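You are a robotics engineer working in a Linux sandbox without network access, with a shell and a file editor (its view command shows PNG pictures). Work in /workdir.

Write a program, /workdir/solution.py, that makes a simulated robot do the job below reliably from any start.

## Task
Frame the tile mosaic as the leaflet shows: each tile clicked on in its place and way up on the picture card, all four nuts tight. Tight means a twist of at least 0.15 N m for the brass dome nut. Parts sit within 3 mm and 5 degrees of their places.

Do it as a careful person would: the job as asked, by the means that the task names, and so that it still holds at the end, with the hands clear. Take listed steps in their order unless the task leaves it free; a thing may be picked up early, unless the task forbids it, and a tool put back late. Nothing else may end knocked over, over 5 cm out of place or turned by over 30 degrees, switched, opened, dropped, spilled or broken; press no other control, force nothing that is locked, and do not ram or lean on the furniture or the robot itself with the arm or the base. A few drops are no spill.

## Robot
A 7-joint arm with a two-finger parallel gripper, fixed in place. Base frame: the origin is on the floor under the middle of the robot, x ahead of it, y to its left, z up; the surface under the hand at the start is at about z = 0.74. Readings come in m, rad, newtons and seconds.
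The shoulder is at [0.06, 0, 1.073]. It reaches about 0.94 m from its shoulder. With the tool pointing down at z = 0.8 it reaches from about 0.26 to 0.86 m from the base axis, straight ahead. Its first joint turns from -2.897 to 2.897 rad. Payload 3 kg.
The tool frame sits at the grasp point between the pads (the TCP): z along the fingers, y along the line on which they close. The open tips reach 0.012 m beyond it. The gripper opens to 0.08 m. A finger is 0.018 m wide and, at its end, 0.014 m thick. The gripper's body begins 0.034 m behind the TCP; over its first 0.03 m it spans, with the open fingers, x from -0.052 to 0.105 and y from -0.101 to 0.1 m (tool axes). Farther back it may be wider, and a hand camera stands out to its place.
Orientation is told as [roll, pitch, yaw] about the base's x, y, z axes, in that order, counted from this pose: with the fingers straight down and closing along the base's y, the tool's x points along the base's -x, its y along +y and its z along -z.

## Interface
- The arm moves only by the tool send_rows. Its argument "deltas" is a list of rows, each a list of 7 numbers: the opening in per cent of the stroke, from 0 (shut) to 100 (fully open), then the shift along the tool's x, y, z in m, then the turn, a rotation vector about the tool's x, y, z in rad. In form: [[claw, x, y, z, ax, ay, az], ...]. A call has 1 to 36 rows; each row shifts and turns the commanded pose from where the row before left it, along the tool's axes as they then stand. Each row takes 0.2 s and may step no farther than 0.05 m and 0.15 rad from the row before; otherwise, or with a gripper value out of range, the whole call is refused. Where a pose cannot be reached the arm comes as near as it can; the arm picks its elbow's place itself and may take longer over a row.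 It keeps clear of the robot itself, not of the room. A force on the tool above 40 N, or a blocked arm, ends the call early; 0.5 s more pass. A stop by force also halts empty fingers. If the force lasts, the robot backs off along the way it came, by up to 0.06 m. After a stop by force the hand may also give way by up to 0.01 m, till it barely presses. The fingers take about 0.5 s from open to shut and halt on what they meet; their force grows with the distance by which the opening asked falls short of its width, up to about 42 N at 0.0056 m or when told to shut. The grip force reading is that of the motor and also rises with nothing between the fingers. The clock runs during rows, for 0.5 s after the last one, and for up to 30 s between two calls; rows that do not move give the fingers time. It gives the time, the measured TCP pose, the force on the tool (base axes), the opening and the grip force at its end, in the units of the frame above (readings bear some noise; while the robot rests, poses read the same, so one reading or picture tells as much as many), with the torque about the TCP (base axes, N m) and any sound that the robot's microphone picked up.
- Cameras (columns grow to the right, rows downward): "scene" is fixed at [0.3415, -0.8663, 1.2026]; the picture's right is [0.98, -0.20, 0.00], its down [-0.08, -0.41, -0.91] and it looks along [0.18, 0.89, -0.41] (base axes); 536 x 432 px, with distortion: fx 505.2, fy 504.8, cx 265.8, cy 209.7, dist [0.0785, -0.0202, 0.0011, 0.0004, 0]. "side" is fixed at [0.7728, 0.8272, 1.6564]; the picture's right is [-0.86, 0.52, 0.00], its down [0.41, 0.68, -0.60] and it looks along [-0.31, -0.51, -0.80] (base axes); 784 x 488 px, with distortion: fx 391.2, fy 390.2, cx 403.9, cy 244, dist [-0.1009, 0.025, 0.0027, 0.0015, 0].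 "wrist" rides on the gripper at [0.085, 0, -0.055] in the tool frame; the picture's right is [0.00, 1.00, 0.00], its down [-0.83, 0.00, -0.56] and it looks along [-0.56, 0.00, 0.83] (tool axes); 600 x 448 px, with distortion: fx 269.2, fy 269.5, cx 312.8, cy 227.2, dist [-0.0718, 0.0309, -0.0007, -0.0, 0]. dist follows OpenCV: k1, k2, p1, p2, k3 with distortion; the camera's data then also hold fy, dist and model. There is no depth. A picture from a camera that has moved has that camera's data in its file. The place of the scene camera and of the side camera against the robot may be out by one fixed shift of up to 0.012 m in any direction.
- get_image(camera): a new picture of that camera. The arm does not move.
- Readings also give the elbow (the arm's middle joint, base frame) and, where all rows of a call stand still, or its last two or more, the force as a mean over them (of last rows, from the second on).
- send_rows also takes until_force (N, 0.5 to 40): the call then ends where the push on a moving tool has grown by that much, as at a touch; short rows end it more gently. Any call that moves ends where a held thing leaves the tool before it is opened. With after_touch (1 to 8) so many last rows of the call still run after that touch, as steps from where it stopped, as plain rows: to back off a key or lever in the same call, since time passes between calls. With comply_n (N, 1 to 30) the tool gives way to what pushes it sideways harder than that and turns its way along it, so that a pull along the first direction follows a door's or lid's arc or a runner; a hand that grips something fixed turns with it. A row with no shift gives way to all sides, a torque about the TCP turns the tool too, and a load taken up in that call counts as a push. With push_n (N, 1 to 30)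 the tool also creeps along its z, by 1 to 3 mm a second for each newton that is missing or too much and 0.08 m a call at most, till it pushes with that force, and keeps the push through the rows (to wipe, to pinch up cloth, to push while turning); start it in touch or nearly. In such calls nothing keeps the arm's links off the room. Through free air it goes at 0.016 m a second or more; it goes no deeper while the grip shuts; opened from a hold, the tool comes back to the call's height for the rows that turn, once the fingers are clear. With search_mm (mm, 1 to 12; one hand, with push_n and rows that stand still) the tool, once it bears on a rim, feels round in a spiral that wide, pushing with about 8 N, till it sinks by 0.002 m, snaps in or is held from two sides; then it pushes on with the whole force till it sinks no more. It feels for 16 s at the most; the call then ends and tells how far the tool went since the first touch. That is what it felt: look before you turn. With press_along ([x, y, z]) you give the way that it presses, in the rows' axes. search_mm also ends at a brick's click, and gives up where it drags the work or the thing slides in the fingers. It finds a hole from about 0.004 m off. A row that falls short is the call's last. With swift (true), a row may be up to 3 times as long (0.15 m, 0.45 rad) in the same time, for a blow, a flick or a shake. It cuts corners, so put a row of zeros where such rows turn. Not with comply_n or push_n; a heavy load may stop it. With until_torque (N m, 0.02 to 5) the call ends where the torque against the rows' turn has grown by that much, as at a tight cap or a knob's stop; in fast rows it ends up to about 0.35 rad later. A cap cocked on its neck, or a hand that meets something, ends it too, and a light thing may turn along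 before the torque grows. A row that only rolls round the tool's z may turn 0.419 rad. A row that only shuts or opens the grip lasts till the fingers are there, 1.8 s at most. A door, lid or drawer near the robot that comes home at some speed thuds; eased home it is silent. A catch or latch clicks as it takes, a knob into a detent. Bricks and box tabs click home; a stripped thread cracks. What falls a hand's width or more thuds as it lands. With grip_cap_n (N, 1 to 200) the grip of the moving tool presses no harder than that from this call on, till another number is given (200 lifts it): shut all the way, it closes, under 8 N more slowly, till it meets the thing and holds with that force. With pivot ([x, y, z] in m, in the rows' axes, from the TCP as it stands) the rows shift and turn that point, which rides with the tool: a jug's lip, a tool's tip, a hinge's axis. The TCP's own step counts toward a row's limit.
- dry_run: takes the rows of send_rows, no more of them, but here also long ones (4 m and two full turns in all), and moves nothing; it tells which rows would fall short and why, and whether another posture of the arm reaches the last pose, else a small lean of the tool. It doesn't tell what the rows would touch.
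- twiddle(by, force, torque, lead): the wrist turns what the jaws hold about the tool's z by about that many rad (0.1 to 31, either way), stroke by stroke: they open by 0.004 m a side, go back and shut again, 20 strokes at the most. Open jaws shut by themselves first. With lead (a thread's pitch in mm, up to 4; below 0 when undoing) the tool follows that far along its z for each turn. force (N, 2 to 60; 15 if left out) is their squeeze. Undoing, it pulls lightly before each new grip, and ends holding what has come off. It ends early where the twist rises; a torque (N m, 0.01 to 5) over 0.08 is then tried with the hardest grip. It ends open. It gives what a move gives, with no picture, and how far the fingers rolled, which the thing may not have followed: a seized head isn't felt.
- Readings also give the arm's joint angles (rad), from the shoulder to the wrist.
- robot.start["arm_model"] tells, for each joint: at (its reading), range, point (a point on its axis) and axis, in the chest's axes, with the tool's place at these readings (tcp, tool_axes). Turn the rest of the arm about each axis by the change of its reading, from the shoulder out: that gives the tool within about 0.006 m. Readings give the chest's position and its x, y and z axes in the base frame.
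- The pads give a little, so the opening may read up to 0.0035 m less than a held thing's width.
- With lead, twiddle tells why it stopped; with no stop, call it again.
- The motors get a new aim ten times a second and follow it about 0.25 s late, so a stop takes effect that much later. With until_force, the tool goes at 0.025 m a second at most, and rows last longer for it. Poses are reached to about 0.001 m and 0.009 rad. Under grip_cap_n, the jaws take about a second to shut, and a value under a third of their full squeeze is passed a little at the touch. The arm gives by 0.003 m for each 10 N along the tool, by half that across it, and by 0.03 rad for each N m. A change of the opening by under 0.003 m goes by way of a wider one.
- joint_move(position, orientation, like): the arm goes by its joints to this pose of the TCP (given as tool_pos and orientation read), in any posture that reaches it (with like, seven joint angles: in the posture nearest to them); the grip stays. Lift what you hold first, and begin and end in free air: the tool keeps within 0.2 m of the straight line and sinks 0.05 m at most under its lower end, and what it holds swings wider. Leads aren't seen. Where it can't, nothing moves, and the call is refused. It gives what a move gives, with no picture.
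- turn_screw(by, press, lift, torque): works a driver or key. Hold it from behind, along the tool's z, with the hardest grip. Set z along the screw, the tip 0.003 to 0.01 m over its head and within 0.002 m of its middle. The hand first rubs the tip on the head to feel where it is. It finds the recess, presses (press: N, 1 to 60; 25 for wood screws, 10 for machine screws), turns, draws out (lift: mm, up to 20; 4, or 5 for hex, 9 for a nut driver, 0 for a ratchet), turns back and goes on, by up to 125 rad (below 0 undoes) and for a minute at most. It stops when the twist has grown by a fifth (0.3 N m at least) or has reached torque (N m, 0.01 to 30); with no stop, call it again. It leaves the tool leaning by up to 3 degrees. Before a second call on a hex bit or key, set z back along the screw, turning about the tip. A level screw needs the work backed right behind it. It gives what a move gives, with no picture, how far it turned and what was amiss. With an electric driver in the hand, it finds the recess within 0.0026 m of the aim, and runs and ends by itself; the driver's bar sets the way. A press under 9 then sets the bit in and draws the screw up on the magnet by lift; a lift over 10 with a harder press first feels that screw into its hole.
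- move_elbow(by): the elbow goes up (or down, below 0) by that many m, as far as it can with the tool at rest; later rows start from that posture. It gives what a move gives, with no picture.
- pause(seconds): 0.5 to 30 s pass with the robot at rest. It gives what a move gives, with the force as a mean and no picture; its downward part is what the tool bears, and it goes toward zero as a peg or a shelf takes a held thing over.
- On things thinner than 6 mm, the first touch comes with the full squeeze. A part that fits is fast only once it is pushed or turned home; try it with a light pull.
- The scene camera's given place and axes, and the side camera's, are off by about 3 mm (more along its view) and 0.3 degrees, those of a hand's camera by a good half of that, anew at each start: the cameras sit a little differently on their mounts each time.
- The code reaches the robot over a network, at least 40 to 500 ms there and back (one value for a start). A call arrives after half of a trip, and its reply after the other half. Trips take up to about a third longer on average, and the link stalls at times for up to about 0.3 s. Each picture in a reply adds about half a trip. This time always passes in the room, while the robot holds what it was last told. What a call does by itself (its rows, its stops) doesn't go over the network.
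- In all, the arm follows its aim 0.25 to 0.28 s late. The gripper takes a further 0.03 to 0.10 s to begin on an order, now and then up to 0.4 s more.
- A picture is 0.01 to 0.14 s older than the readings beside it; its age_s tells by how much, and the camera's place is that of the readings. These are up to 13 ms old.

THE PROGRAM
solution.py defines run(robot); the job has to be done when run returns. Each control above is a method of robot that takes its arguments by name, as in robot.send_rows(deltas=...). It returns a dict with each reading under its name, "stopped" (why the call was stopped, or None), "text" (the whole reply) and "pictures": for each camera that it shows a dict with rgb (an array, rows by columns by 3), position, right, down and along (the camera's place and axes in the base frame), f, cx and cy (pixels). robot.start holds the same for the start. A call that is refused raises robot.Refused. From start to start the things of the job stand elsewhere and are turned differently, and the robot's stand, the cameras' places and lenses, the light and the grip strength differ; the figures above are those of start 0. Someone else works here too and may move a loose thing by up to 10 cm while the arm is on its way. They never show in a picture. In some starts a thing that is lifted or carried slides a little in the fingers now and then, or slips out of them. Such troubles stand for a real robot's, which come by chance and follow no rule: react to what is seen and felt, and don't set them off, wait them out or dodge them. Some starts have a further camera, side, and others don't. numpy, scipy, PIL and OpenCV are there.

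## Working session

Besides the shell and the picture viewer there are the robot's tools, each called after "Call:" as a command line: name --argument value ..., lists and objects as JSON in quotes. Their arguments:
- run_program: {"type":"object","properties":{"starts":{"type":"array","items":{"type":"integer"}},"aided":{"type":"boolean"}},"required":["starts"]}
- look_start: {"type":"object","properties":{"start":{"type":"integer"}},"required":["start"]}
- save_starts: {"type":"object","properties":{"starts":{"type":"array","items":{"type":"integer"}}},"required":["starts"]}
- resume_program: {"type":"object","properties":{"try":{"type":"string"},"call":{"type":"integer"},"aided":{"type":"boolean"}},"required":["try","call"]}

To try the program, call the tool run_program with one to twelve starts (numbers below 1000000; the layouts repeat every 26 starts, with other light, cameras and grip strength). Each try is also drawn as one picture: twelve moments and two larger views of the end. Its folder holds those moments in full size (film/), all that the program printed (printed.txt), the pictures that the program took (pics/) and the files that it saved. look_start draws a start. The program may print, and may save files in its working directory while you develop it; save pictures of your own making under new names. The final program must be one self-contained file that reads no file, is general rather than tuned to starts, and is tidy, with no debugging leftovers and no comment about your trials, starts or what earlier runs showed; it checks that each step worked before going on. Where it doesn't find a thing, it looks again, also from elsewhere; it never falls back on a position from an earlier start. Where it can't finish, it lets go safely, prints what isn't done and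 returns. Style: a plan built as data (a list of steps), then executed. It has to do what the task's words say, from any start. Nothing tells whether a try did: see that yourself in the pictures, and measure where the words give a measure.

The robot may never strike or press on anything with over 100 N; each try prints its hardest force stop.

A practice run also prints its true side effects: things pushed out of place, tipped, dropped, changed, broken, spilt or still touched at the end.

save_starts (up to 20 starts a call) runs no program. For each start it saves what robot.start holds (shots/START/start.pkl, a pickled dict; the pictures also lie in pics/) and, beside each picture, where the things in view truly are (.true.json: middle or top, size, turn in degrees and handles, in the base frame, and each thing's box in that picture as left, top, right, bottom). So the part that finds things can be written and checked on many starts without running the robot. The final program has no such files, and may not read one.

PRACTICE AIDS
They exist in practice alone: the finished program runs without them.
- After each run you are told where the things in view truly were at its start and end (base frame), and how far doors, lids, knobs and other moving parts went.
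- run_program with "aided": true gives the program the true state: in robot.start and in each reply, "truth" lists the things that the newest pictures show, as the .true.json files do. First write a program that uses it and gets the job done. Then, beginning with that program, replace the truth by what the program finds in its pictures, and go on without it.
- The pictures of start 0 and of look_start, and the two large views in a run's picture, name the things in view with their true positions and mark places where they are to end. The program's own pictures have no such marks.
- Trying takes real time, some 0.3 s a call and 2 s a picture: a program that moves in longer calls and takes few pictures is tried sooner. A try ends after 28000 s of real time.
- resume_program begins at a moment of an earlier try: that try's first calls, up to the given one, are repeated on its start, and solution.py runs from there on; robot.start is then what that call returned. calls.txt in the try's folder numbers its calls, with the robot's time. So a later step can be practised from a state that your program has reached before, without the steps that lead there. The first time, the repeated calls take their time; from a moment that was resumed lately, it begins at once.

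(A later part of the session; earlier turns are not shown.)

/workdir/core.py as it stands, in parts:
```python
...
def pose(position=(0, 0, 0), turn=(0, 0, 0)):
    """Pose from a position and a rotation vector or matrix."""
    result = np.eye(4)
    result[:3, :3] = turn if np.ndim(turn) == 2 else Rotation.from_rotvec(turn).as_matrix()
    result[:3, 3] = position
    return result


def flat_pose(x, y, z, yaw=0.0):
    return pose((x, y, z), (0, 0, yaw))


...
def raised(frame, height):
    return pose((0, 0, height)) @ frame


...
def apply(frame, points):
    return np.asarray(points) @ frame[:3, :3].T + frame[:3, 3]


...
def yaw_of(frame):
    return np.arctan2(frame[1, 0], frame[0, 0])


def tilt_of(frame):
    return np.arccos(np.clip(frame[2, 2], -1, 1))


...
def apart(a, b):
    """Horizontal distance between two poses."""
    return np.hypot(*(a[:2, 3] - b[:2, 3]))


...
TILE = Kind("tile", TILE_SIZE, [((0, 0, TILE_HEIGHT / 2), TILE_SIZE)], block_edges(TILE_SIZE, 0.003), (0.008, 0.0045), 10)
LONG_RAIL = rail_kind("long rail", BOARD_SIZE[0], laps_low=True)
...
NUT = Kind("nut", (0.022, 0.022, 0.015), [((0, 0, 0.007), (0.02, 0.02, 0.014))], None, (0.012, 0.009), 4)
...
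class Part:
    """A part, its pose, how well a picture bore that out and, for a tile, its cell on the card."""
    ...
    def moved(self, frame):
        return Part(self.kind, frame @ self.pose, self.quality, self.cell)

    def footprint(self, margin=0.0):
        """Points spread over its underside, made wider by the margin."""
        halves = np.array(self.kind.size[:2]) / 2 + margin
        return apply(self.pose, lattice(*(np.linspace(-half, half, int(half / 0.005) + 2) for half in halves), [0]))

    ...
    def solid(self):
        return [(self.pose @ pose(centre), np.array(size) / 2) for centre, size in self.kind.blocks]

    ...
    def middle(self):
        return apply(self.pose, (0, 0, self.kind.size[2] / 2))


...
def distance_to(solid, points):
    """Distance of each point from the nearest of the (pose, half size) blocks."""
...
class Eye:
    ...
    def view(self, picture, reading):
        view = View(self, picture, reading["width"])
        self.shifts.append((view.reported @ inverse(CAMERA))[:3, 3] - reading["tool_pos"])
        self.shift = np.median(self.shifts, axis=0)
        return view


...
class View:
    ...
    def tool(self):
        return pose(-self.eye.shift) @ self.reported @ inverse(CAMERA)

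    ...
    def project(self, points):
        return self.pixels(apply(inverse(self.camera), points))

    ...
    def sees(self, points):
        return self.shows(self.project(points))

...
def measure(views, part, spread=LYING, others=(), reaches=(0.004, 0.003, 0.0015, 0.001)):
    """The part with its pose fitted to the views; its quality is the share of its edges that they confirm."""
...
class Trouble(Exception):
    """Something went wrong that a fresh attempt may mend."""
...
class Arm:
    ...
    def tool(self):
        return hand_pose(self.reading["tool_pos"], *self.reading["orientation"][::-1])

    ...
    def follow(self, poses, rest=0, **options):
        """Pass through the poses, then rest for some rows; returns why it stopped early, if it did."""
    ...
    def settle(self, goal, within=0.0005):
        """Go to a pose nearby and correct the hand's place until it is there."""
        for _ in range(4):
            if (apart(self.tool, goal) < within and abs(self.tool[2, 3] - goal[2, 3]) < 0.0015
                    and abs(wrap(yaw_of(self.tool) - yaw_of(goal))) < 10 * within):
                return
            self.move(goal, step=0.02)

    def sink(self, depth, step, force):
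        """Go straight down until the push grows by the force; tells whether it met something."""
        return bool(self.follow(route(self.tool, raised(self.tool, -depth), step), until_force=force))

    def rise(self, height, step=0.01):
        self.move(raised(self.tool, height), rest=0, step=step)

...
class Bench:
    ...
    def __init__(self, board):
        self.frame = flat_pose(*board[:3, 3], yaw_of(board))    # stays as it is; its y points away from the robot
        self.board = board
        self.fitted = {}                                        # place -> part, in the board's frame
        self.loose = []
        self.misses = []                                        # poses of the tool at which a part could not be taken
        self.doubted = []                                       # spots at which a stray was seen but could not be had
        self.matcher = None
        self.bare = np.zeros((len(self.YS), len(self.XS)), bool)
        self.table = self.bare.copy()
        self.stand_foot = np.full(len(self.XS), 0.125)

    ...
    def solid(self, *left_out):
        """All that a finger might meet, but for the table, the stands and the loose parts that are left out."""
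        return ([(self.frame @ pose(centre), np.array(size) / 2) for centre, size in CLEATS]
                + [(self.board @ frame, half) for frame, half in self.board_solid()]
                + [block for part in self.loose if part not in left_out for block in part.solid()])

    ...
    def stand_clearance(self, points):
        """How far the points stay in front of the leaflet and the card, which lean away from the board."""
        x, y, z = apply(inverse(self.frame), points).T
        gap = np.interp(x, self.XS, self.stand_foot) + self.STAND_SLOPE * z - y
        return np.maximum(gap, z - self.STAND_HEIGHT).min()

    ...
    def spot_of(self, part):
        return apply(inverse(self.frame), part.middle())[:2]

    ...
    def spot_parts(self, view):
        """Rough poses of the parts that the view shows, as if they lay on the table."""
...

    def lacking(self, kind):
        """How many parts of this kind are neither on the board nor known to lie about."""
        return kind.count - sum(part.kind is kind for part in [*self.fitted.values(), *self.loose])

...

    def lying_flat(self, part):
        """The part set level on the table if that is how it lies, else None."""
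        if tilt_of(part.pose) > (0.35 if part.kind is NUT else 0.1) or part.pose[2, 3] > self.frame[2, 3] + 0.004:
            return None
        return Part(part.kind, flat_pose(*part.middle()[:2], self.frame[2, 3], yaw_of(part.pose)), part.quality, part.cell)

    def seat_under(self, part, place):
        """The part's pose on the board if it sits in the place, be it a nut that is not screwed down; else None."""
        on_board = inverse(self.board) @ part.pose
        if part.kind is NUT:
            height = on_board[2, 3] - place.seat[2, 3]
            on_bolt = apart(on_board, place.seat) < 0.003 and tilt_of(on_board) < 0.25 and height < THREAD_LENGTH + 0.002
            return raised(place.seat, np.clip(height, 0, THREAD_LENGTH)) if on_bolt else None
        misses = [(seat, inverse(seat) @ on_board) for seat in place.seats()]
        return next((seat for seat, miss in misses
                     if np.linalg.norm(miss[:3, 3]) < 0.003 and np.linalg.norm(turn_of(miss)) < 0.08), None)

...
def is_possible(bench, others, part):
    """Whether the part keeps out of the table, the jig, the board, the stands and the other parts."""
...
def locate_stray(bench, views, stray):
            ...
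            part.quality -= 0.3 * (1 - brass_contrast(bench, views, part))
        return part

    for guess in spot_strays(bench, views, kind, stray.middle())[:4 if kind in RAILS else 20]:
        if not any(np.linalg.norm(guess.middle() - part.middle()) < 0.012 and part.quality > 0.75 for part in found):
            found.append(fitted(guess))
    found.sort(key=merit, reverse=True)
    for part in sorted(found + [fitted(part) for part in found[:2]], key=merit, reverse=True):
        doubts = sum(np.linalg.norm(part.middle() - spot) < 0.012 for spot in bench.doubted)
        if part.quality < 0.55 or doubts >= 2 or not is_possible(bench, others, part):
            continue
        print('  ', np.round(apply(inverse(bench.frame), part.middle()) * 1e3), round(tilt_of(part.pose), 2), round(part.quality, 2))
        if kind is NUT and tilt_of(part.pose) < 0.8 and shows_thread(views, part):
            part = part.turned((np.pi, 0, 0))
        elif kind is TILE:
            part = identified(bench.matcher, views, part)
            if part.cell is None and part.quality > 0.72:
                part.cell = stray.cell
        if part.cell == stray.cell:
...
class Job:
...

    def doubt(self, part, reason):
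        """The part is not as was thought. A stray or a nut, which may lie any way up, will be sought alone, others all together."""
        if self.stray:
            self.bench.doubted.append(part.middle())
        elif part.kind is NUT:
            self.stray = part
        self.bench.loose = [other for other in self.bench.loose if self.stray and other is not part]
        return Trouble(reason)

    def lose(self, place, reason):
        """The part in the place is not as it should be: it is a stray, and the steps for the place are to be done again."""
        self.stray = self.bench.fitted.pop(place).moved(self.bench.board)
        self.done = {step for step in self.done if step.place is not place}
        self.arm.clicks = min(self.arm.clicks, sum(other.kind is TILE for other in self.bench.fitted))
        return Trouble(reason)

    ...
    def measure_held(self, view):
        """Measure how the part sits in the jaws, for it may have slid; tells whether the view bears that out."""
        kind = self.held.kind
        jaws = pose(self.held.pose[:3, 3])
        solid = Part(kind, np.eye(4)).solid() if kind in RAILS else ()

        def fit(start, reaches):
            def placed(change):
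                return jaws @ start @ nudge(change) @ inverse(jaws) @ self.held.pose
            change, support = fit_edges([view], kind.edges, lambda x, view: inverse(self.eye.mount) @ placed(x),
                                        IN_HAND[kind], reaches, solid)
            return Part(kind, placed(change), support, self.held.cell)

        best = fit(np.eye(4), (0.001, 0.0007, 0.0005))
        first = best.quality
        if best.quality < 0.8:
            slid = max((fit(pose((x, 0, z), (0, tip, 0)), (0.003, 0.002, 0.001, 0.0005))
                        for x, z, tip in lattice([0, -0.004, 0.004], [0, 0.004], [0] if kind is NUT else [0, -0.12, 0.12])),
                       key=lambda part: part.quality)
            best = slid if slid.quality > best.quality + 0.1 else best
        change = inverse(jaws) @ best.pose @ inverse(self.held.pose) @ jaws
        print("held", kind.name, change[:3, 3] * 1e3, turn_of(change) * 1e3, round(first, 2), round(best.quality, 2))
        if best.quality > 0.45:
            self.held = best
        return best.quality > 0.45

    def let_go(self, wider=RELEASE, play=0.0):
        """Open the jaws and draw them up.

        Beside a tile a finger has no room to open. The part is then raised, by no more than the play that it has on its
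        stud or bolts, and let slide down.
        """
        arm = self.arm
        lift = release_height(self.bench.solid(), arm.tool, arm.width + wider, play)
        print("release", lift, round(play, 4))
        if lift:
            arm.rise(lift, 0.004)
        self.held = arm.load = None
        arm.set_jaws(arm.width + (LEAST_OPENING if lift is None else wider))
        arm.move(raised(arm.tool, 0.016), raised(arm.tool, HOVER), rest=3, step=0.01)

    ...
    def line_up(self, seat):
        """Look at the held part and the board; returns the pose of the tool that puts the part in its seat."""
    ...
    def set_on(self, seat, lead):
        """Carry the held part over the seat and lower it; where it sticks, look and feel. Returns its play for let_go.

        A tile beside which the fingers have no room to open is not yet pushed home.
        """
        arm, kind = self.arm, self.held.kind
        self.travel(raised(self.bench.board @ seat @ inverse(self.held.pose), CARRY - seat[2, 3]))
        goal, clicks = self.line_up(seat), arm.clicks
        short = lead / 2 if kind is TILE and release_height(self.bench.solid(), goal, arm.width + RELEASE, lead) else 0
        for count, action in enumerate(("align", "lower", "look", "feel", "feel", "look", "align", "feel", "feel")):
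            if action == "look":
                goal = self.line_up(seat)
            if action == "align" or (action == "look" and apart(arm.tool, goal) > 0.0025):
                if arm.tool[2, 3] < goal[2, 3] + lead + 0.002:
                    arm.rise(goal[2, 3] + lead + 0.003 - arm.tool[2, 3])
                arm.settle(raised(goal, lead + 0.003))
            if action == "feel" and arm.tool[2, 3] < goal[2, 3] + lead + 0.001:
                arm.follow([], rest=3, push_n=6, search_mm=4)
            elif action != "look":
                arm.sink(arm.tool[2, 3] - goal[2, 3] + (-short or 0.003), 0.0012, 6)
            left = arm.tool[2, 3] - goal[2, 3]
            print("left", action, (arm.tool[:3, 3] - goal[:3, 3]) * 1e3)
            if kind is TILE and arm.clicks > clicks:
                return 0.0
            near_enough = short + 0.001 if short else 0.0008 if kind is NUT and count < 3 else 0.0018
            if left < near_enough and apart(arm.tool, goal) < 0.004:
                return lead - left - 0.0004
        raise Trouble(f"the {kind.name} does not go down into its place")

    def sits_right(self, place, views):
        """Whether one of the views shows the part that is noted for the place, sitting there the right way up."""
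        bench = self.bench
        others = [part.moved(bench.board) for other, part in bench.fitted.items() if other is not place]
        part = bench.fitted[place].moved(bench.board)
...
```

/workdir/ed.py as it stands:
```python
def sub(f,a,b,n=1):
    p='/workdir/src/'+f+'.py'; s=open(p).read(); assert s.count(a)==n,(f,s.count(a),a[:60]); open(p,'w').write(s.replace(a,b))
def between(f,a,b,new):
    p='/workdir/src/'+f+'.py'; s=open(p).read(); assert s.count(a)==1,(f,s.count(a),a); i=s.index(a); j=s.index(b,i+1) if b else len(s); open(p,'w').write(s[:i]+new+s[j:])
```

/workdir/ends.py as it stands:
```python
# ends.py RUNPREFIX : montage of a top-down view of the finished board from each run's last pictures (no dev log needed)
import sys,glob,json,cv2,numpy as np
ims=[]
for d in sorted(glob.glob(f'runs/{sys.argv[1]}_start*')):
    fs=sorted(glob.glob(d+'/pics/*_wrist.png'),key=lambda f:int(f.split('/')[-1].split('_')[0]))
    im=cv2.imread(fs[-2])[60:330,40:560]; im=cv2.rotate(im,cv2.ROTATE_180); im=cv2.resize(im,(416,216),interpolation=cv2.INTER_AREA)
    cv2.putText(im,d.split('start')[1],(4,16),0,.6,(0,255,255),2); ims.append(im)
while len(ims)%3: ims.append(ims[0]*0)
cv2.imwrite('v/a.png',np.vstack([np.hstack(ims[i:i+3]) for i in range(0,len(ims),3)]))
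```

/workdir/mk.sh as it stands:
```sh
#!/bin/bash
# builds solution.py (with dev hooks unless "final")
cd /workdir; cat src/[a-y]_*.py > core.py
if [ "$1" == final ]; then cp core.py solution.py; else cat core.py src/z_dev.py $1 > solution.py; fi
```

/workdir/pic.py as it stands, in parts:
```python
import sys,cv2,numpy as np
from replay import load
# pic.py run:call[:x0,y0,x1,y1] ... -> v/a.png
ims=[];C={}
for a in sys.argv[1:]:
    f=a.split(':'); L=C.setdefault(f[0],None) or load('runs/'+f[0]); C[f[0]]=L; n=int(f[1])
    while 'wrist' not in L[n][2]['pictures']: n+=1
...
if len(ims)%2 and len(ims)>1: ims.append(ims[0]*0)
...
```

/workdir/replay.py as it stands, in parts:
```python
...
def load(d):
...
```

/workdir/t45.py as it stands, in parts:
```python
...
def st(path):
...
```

```bash
cd /workdir && cat > e4.py <<'EOF'
from ed import *
sub('g_job','''            arm.rise(lift, 0.004)
''','''            arm.rise(min(lift + 0.003, play), 0.004)
''')
sub('g_job','''slid.quality > best.quality + 0.1 else''','''slid.quality > best.quality + 0.25 else''')
between('g_job','''        for count, action in enumerate((''','''        raise Trouble(f"the {kind.name} does not go down''','''        for count, action in enumerate(("align", "lower", "look", "feel", "feel", "look", "align", "feel", "feel")):
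            if action == "look":
                if arm.tool[2, 3] < goal[2, 3] + lead - 0.004:
                    continue    # it is on its bolts already
                goal = self.line_up(seat)
            if action == "align" or (action == "look" and apart(arm.tool, goal) > 0.0025):
                if arm.tool[2, 3] < goal[2, 3] + lead + 0.002:
                    arm.rise(goal[2, 3] + lead + 0.003 - arm.tool[2, 3])
                arm.settle(raised(goal, lead + 0.003))
            if action == "feel" and arm.tool[2, 3] < goal[2, 3] + lead + 0.001:
                arm.follow([], rest=3, push_n=6, search_mm=4)
            elif action != "look":
                arm.sink(arm.tool[2, 3] - goal[2, 3] + (-short or 0.003), 0.0012, 6)
            left = arm.tool[2, 3] - goal[2, 3]
            print("left", action, (arm.tool[:3, 3] - goal[:3, 3]) * 1e3)
            if kind is TILE and arm.clicks > clicks:
                return 0.0
            if kind is NUT:
                down = left < (0.0008 if count < 3 else 0.0018) and apart(arm.tool, goal) < 0.004
            else:
                down = left < (short + 0.001 if short else 0.0018)
            if down:
                return lead - left - 0.0004
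''')
between('e_bench','''    def lying_flat(''','''    def seat_under(''','''    def lying_flat(self, part):
        """The part set level on the table if that is how it lies, as is likely where it has nothing to lean on; else None."""
        flat = Part(part.kind, flat_pose(*part.middle()[:2], self.frame[2, 3], yaw_of(part.pose)), part.quality, part.cell)
        around = flat.moved(pose((0, 0, 0.006))).footprint()
        slack = 2 if min(distance_to(self.solid(), around).min(), self.stand_clearance(around)) > 0.005 else 1
        level = tilt_of(part.pose) < slack * (0.35 if part.kind is NUT else 0.1)
        return flat if level and part.pose[2, 3] < self.frame[2, 3] + slack * 0.004 else None

''')
EOF
python3 e4.py; ./mk.sh; python3 -c "import core"; grep -n "lying_flat" src/*.py; grep -n -A12 "STEP click on tile 2 of the bottom row 215" runs/037_start211/log.txt | cut -c1-130 | head -20
```

```text
src/e_bench.py:132:    def lying_flat(self, part):
src/g_job.py:148:        seat, flat = bench.seat_under(found, place), bench.lying_flat(found)
src/g_job.py:209:            self.bench.loose.append(self.bench.lying_flat(found) or found)
303:STEP click on tile 2 of the bottom row 215
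304-  [216] send n=31 claw=80.0 sum=[ 147.6  -18.2 -243.1] | t 532.8 [0.187, -0.6777, 1.0992] [0.002, 0.098, -1.384] F [0.13, -0.0
305-  [217] get_image
306-  [218] send n=13 claw=80.0 sum=[113.7 375.1  23.6] | t 536.9 [0.4775, -0.4073, 1.1007] [0.002, 0.497, -0.768] F [0.0, 0.44, 0
307-  [219] get_image
308-  [220] send n=13 claw=80.0 sum=[-104.3  376.6  -25.2] | t 540.9 [0.7521, -0.1178, 1.1019] [0.0, 0.101, -0.168] F [0.82, 0.28,
309-  [221] get_image
310-  [222] send n=14 claw=80.0 sum=[-36.6  31.   76.9] | t 551.3 [0.7593, -0.0763, 1.0173] [0.004, 0.302, 1.175] F [0.26, -0.18, 
311-  [223] get_image
312-  [224] send n=14 claw=80.0 sum=[391.2  64.  120.4] | t 556.6 [0.4519, -0.3646, 1.0168] [0.0, 0.297, 0.53] F [-0.27, -0.17, -0
313-  [225] get_image
314-  [226] send n=14 claw=80.0 sum=[ 319.  -250.5   96.2] | t 563.9 [0.1707, -0.6818, 1.019] [-0.002, 0.298, -0.131] F [-0.5, -0.
315-  [227] get_image
```

```bash
cd /workdir && cat > t55.py <<'EOF'
from t45 import *
for d,sn,n0,n1,at,kind in (('runs/037_start211',215,216,233,(-.253,-.218),TILE),('runs/037_start227',440,441,458,(-.033,-.242),LONG_RAIL)):
    L=load(d); eye,b,places,s=st(f'{d}/state_{sn}.pkz'); P=apply(b.frame,(*at,0.01)); print(d,P,[(p.kind.name,p.cell,np.round(b.spot_of(p),2)) for p in b.loose if p.kind is kind])
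    for n in range(n0,n1+1):
        if 'wrist' in L[n][2]['pictures']:
            v=eye.view(L[n][2]['pictures']['wrist'],L[n-1][2])
            sp=[p for p in b.spot_parts(v) if np.linalg.norm(p.middle()-P)<.06]
            print(n,np.round(v.project(P)),v.sees(P),[(p.kind.name,p.cell,round(float(p.quality),2),round(measure([v],p,reaches=(.006,.004,.002,.001)).quality,2), round(distance_to(b.solid(),p.moved(pose((0,0,.006))).footprint(-.008)).min(),3)) for p in sp])
EOF
python3 t55.py; grep -n -E "^STEP" runs/037_start227/log.txt | sed -n 1,12p | tr '\n' ';'
```

```text
runs/037_start211 [ 0.53831451 -0.1088266   0.75016203] [('tile', np.int64(8), array([-0.38, -0.07]))]
217 [1216. -911.] False []
219 [470. 128.] True [('tile', np.int64(7), 0.81, np.float64(0.2), np.float64(0.036)), ('tile', np.int64(7), 0.81, np.float64(0.34), np.float64(0.034)), ('tile', np.int64(7), 0.75, np.float64(0.32), np.float64(0.02)), ('tile', np.int64(7), 0.71, np.float64(0.27), np.float64(0.022)), ('tile', np.int64(7), 0.74, np.float64(0.19), np.float64(0.042)), ('tile', np.int64(7), 0.72, np.float64(0.3), np.float64(0.032)), ('tile', np.int64(7), 0.68, np.float64(0.17), np.float64(0.025)), ('tile', np.int64(9), 0.65, np.float64(0.13), np.float64(0.023)), ('tile', np.int64(7), 0.67, np.float64(0.22), np.float64(0.028))]
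221 [289. -47.] False []
223 [471. 102.] True [('tile', np.int64(7), 0.84, np.float64(0.31), np.float64(0.032)), ('tile', np.int64(7), 0.81, np.float64(0.32), np.float64(0.034)), ('tile', np.int64(7), 0.67, np.float64(0.27), np.float64(0.055)), ('tile', np.int64(7), 0.7, np.float64(0.25), np.float64(0.022)), ('tile', np.int64(7), 0.64, np.float64(0.24), np.float64(0.036)), ('tile', np.int64(7), 0.63, 0.0, np.float64(0.037))]
225 [427. 327.] False []
227 [695. 373.] False []
229 [146. 179.] True [('tile', np.int64(7), 0.8, np.float64(0.5), np.float64(0.034)), ('tile', np.int64(7), 0.77, np.float64(0.32), np.float64(0.057)), ('tile', np.int64(7), 0.72, np.float64(0.21), np.float64(0.103)), ('tile', np.int64(7), 0.73, np.float64(0.45), np.float64(0.024)), ('tile', np.int64(7), 0.74, np.float64(0.43), np.float64(0.022)), ('tile', np.int64(7), 0.7, np.float64(0.17), np.float64(0.092)), ('tile', np.int64(7), 0.64, np.float64(0.26), np.float64(0.076))]
231 [272. -85.] False []
233 [-377. -889.] False []
runs/037_start227 [0.21198772 0.25902359 0.74948945] []
442 [ 564. -327.] False []
444 [341. 111.] True [('tile', np.int64(7), 0.82, 0.0, np.float64(0.096)), ('tile', np.int64(7), 0.81, 0.0, np.float64(0.095)), ('tile', np.int64(7), 0.82, 0.0, np.float64(0.095)), ('tile', np.int64(7), 0.82, 0.0, np.float64(0.096)), ('tile', np.int64(7), 0.81, 0.0, np.float64(0.095)), ('tile', np.int64(7), 0.82, 0.0, np.float64(0.095)), ('tile', np.int64(7), 0.74, np.float64(0.26), np.float64(0.107)), ('tile', np.int64(7), 0.77, np.float64(0.24), np.float64(0.108)), ('tile', np.int64(7), 0.77, np.float64(0.29), np.float64(0.107)), ('tile', np.int64(7), 0.76, np.float64(0.24), np.float64(0.107)), ('tile', np.int64(7), 0.76, np.float64(0.22), np.float64(0.107)), ('tile', np.int64(7), 0.75, np.float64(0.22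), np.float64(0.108)), ('tile', np.int64(9), 0.67, np.float64(0.28), np.float64(0.132)), ('tile', np.int64(7), 0.74, np.float64(0.25), np.float64(0.089)), ('tile', np.int64(9), 0.65, np.float64(0.23), np.float64(0.134)), ('tile', np.int64(9), 0.64, np.float64(0.27), np.float64(0.133)), ('long rail', None, 0.75, np.float64(0.28), np.float64(0.039))]
446 [ 141. -365.] False []
448 [644. -68.] False []
450 [423. 193.] True [('tile', np.int64(7), 0.82, 0.0, np.float64(0.095)), ('tile', np.int64(7), 0.81, 0.0, np.float64(0.095)), ('tile', np.int64(7), 0.8, 0.0, np.float64(0.095)), ('tile', np.int64(7), 0.79, 0.0, np.float64(0.095)), ('tile', np.int64(7), 0.81, 0.0, np.float64(0.096)), ('tile', np.int64(7), 0.73, np.float64(0.21), np.float64(0.107)), ('tile', np.int64(7), 0.77, np.float64(0.21), np.float64(0.097)), ('tile', np.int64(7), 0.75, np.float64(0.15), np.float64(0.107)), ('tile', np.int64(7), 0.72, np.float64(0.24), np.float64(0.107)), ('tile', np.int64(7), 0.74, np.float64(0.25), np.float64(0.107)), ('tile', np.int64(7), 0.72, np.float64(0.22), np.float64(0.108)), ('short rail', None, 0.69, np.float64(0.25), np.float64(0.066))]
452 [622. 273.] False []
454 [  9. 221.] True [('tile', np.int64(7), 0.82, 0.0, np.float64(0.095)), ('tile', np.int64(7), 0.81, 0.0, np.float64(0.095)), ('tile', np.int64(7), 0.79, 0.0, np.float64(0.096))]
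456 [213. 121.] True [('tile', np.int64(7), 0.83, 0.0, np.float64(0.095)), ('tile', np.int64(7), 0.83, 0.0, np.float64(0.095)), ('tile', np.int64(7), 0.82, 0.0, np.float64(0.095)), ('tile', np.int64(7), 0.81, 0.0, np.float64(0.096)), ('tile', np.int64(7), 0.79, 0.0, np.float64(0.095)), ('tile', np.int64(7), 0.77, 0.0, np.float64(0.095)), ('tile', np.int64(9), 0.69, np.float64(0.27), np.float64(0.132)), ('tile', np.int64(7), 0.66, np.float64(0.26), np.float64(0.107)), ('tile', np.int64(9), 0.66, np.float64(0.27), np.float64(0.13)), ('tile', np.int64(7), 0.74, np.float64(0.22), np.float64(0.089)), ('tile', np.int64(7), 0.73, np.float64(0.24), np.float64(0.105)), ('tile', np.int64(7), 0.71, np.float64(0.22), np.float64(0.105)), ('short rail', None, 0.74, np.float64(0.27), np.float64(0.061))]
458 [-128. -278.] False []
1:STEP find the board 0;4:STEP calibrate the camera 2;16:STEP read the picture card 12;19:STEP find the parts 14;38:STEP click on tile 1 of the top row 32;67:STEP click on tile 2 of the top row 52;89:STEP click on tile 3 of the top row 66;101:STEP click on tile 3 of the top row 74;151:STEP click on tile 3 of the top row 110;175:STEP click on tile 3 of the top row 127;303:STEP click on tile 4 of the top row 221;333:STEP click on tile 5 of the top row 242;
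```

```bash
cd /workdir && python3 pic.py 037_start211:219 037_start211:223 037_start227:444 037_start227:450
```

```text
(no output)
```

View /workdir/v/a.png

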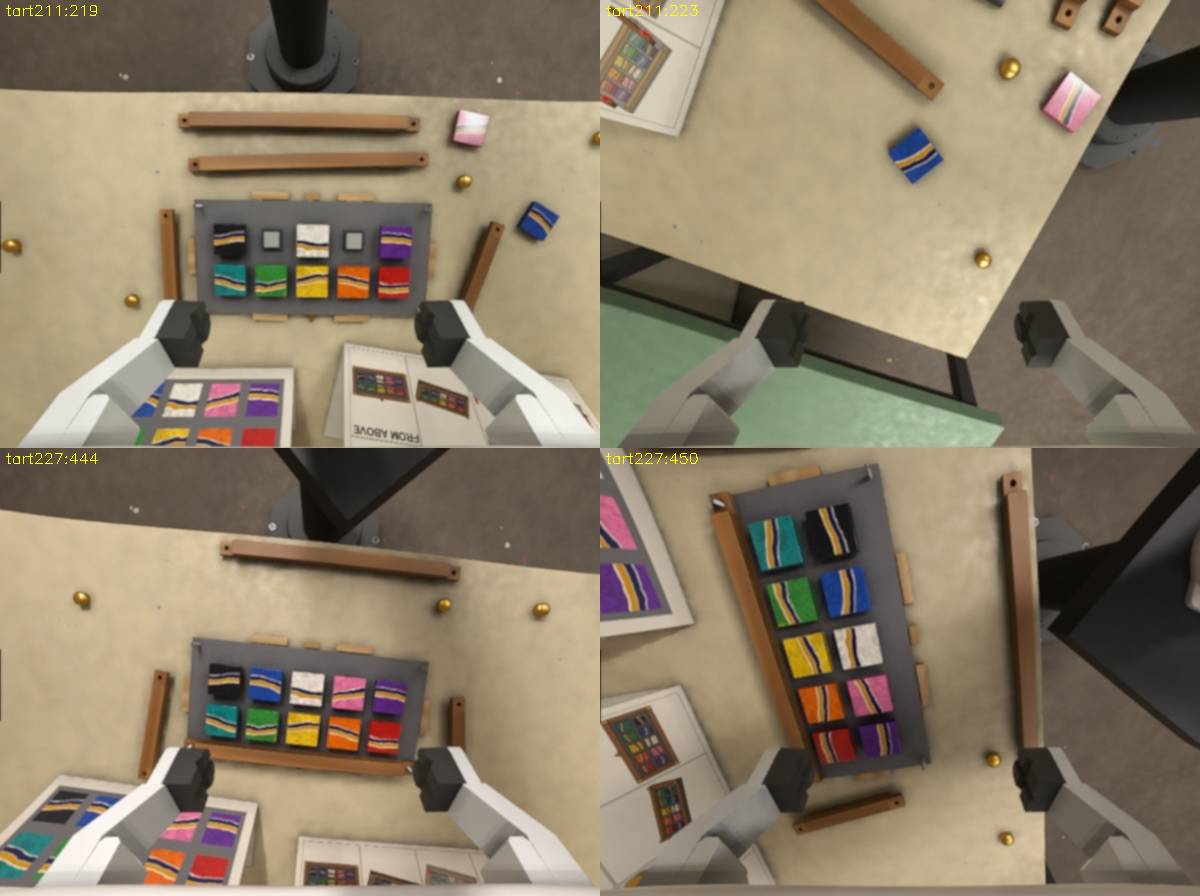

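```bash
cd /workdir && cat > e5.py <<'EOF'
from ed import *
between('g_job','''    def doubt(''','''    def lose(''','''    def doubt(self, part, reason):
        """The part is not as was thought, so all loose parts will be sought anew.

        A stray, a nut, which may lie any way up, and a part that was doubted there before are sought alone, with more care.
        """
        bench = self.bench
        if self.stray or part.kind is NUT or bench.doubts(part):
            self.stray = self.stray or part
        bench.doubted.append(part.middle())
        bench.loose = [other for other in bench.loose if self.stray and other is not part]
        return Trouble(reason)

''')
sub('e_stray','''        doubts = sum(np.linalg.norm(part.middle() - spot) < 0.012 for spot in bench.doubted)
        if part.quality < 0.55 or doubts >= 2 or not is_possible(bench, others, part):
''','''        if part.quality < 0.55 or bench.doubts(part) >= 3 or not is_possible(bench, others, part):
''')
sub('e_bench','''# spots at which a stray was seen but could not be had''','''# spots at which a part was seen but could not be had''')
sub('e_bench','''    def lacking(''','''    def doubts(self, part):
        return sum(np.linalg.norm(part.middle() - spot) < 0.012 for spot in self.doubted)

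    def lacking(''')
EOF
python3 e5.py; ./mk.sh; python3 -c "import core"
```

```text
(no output)
```

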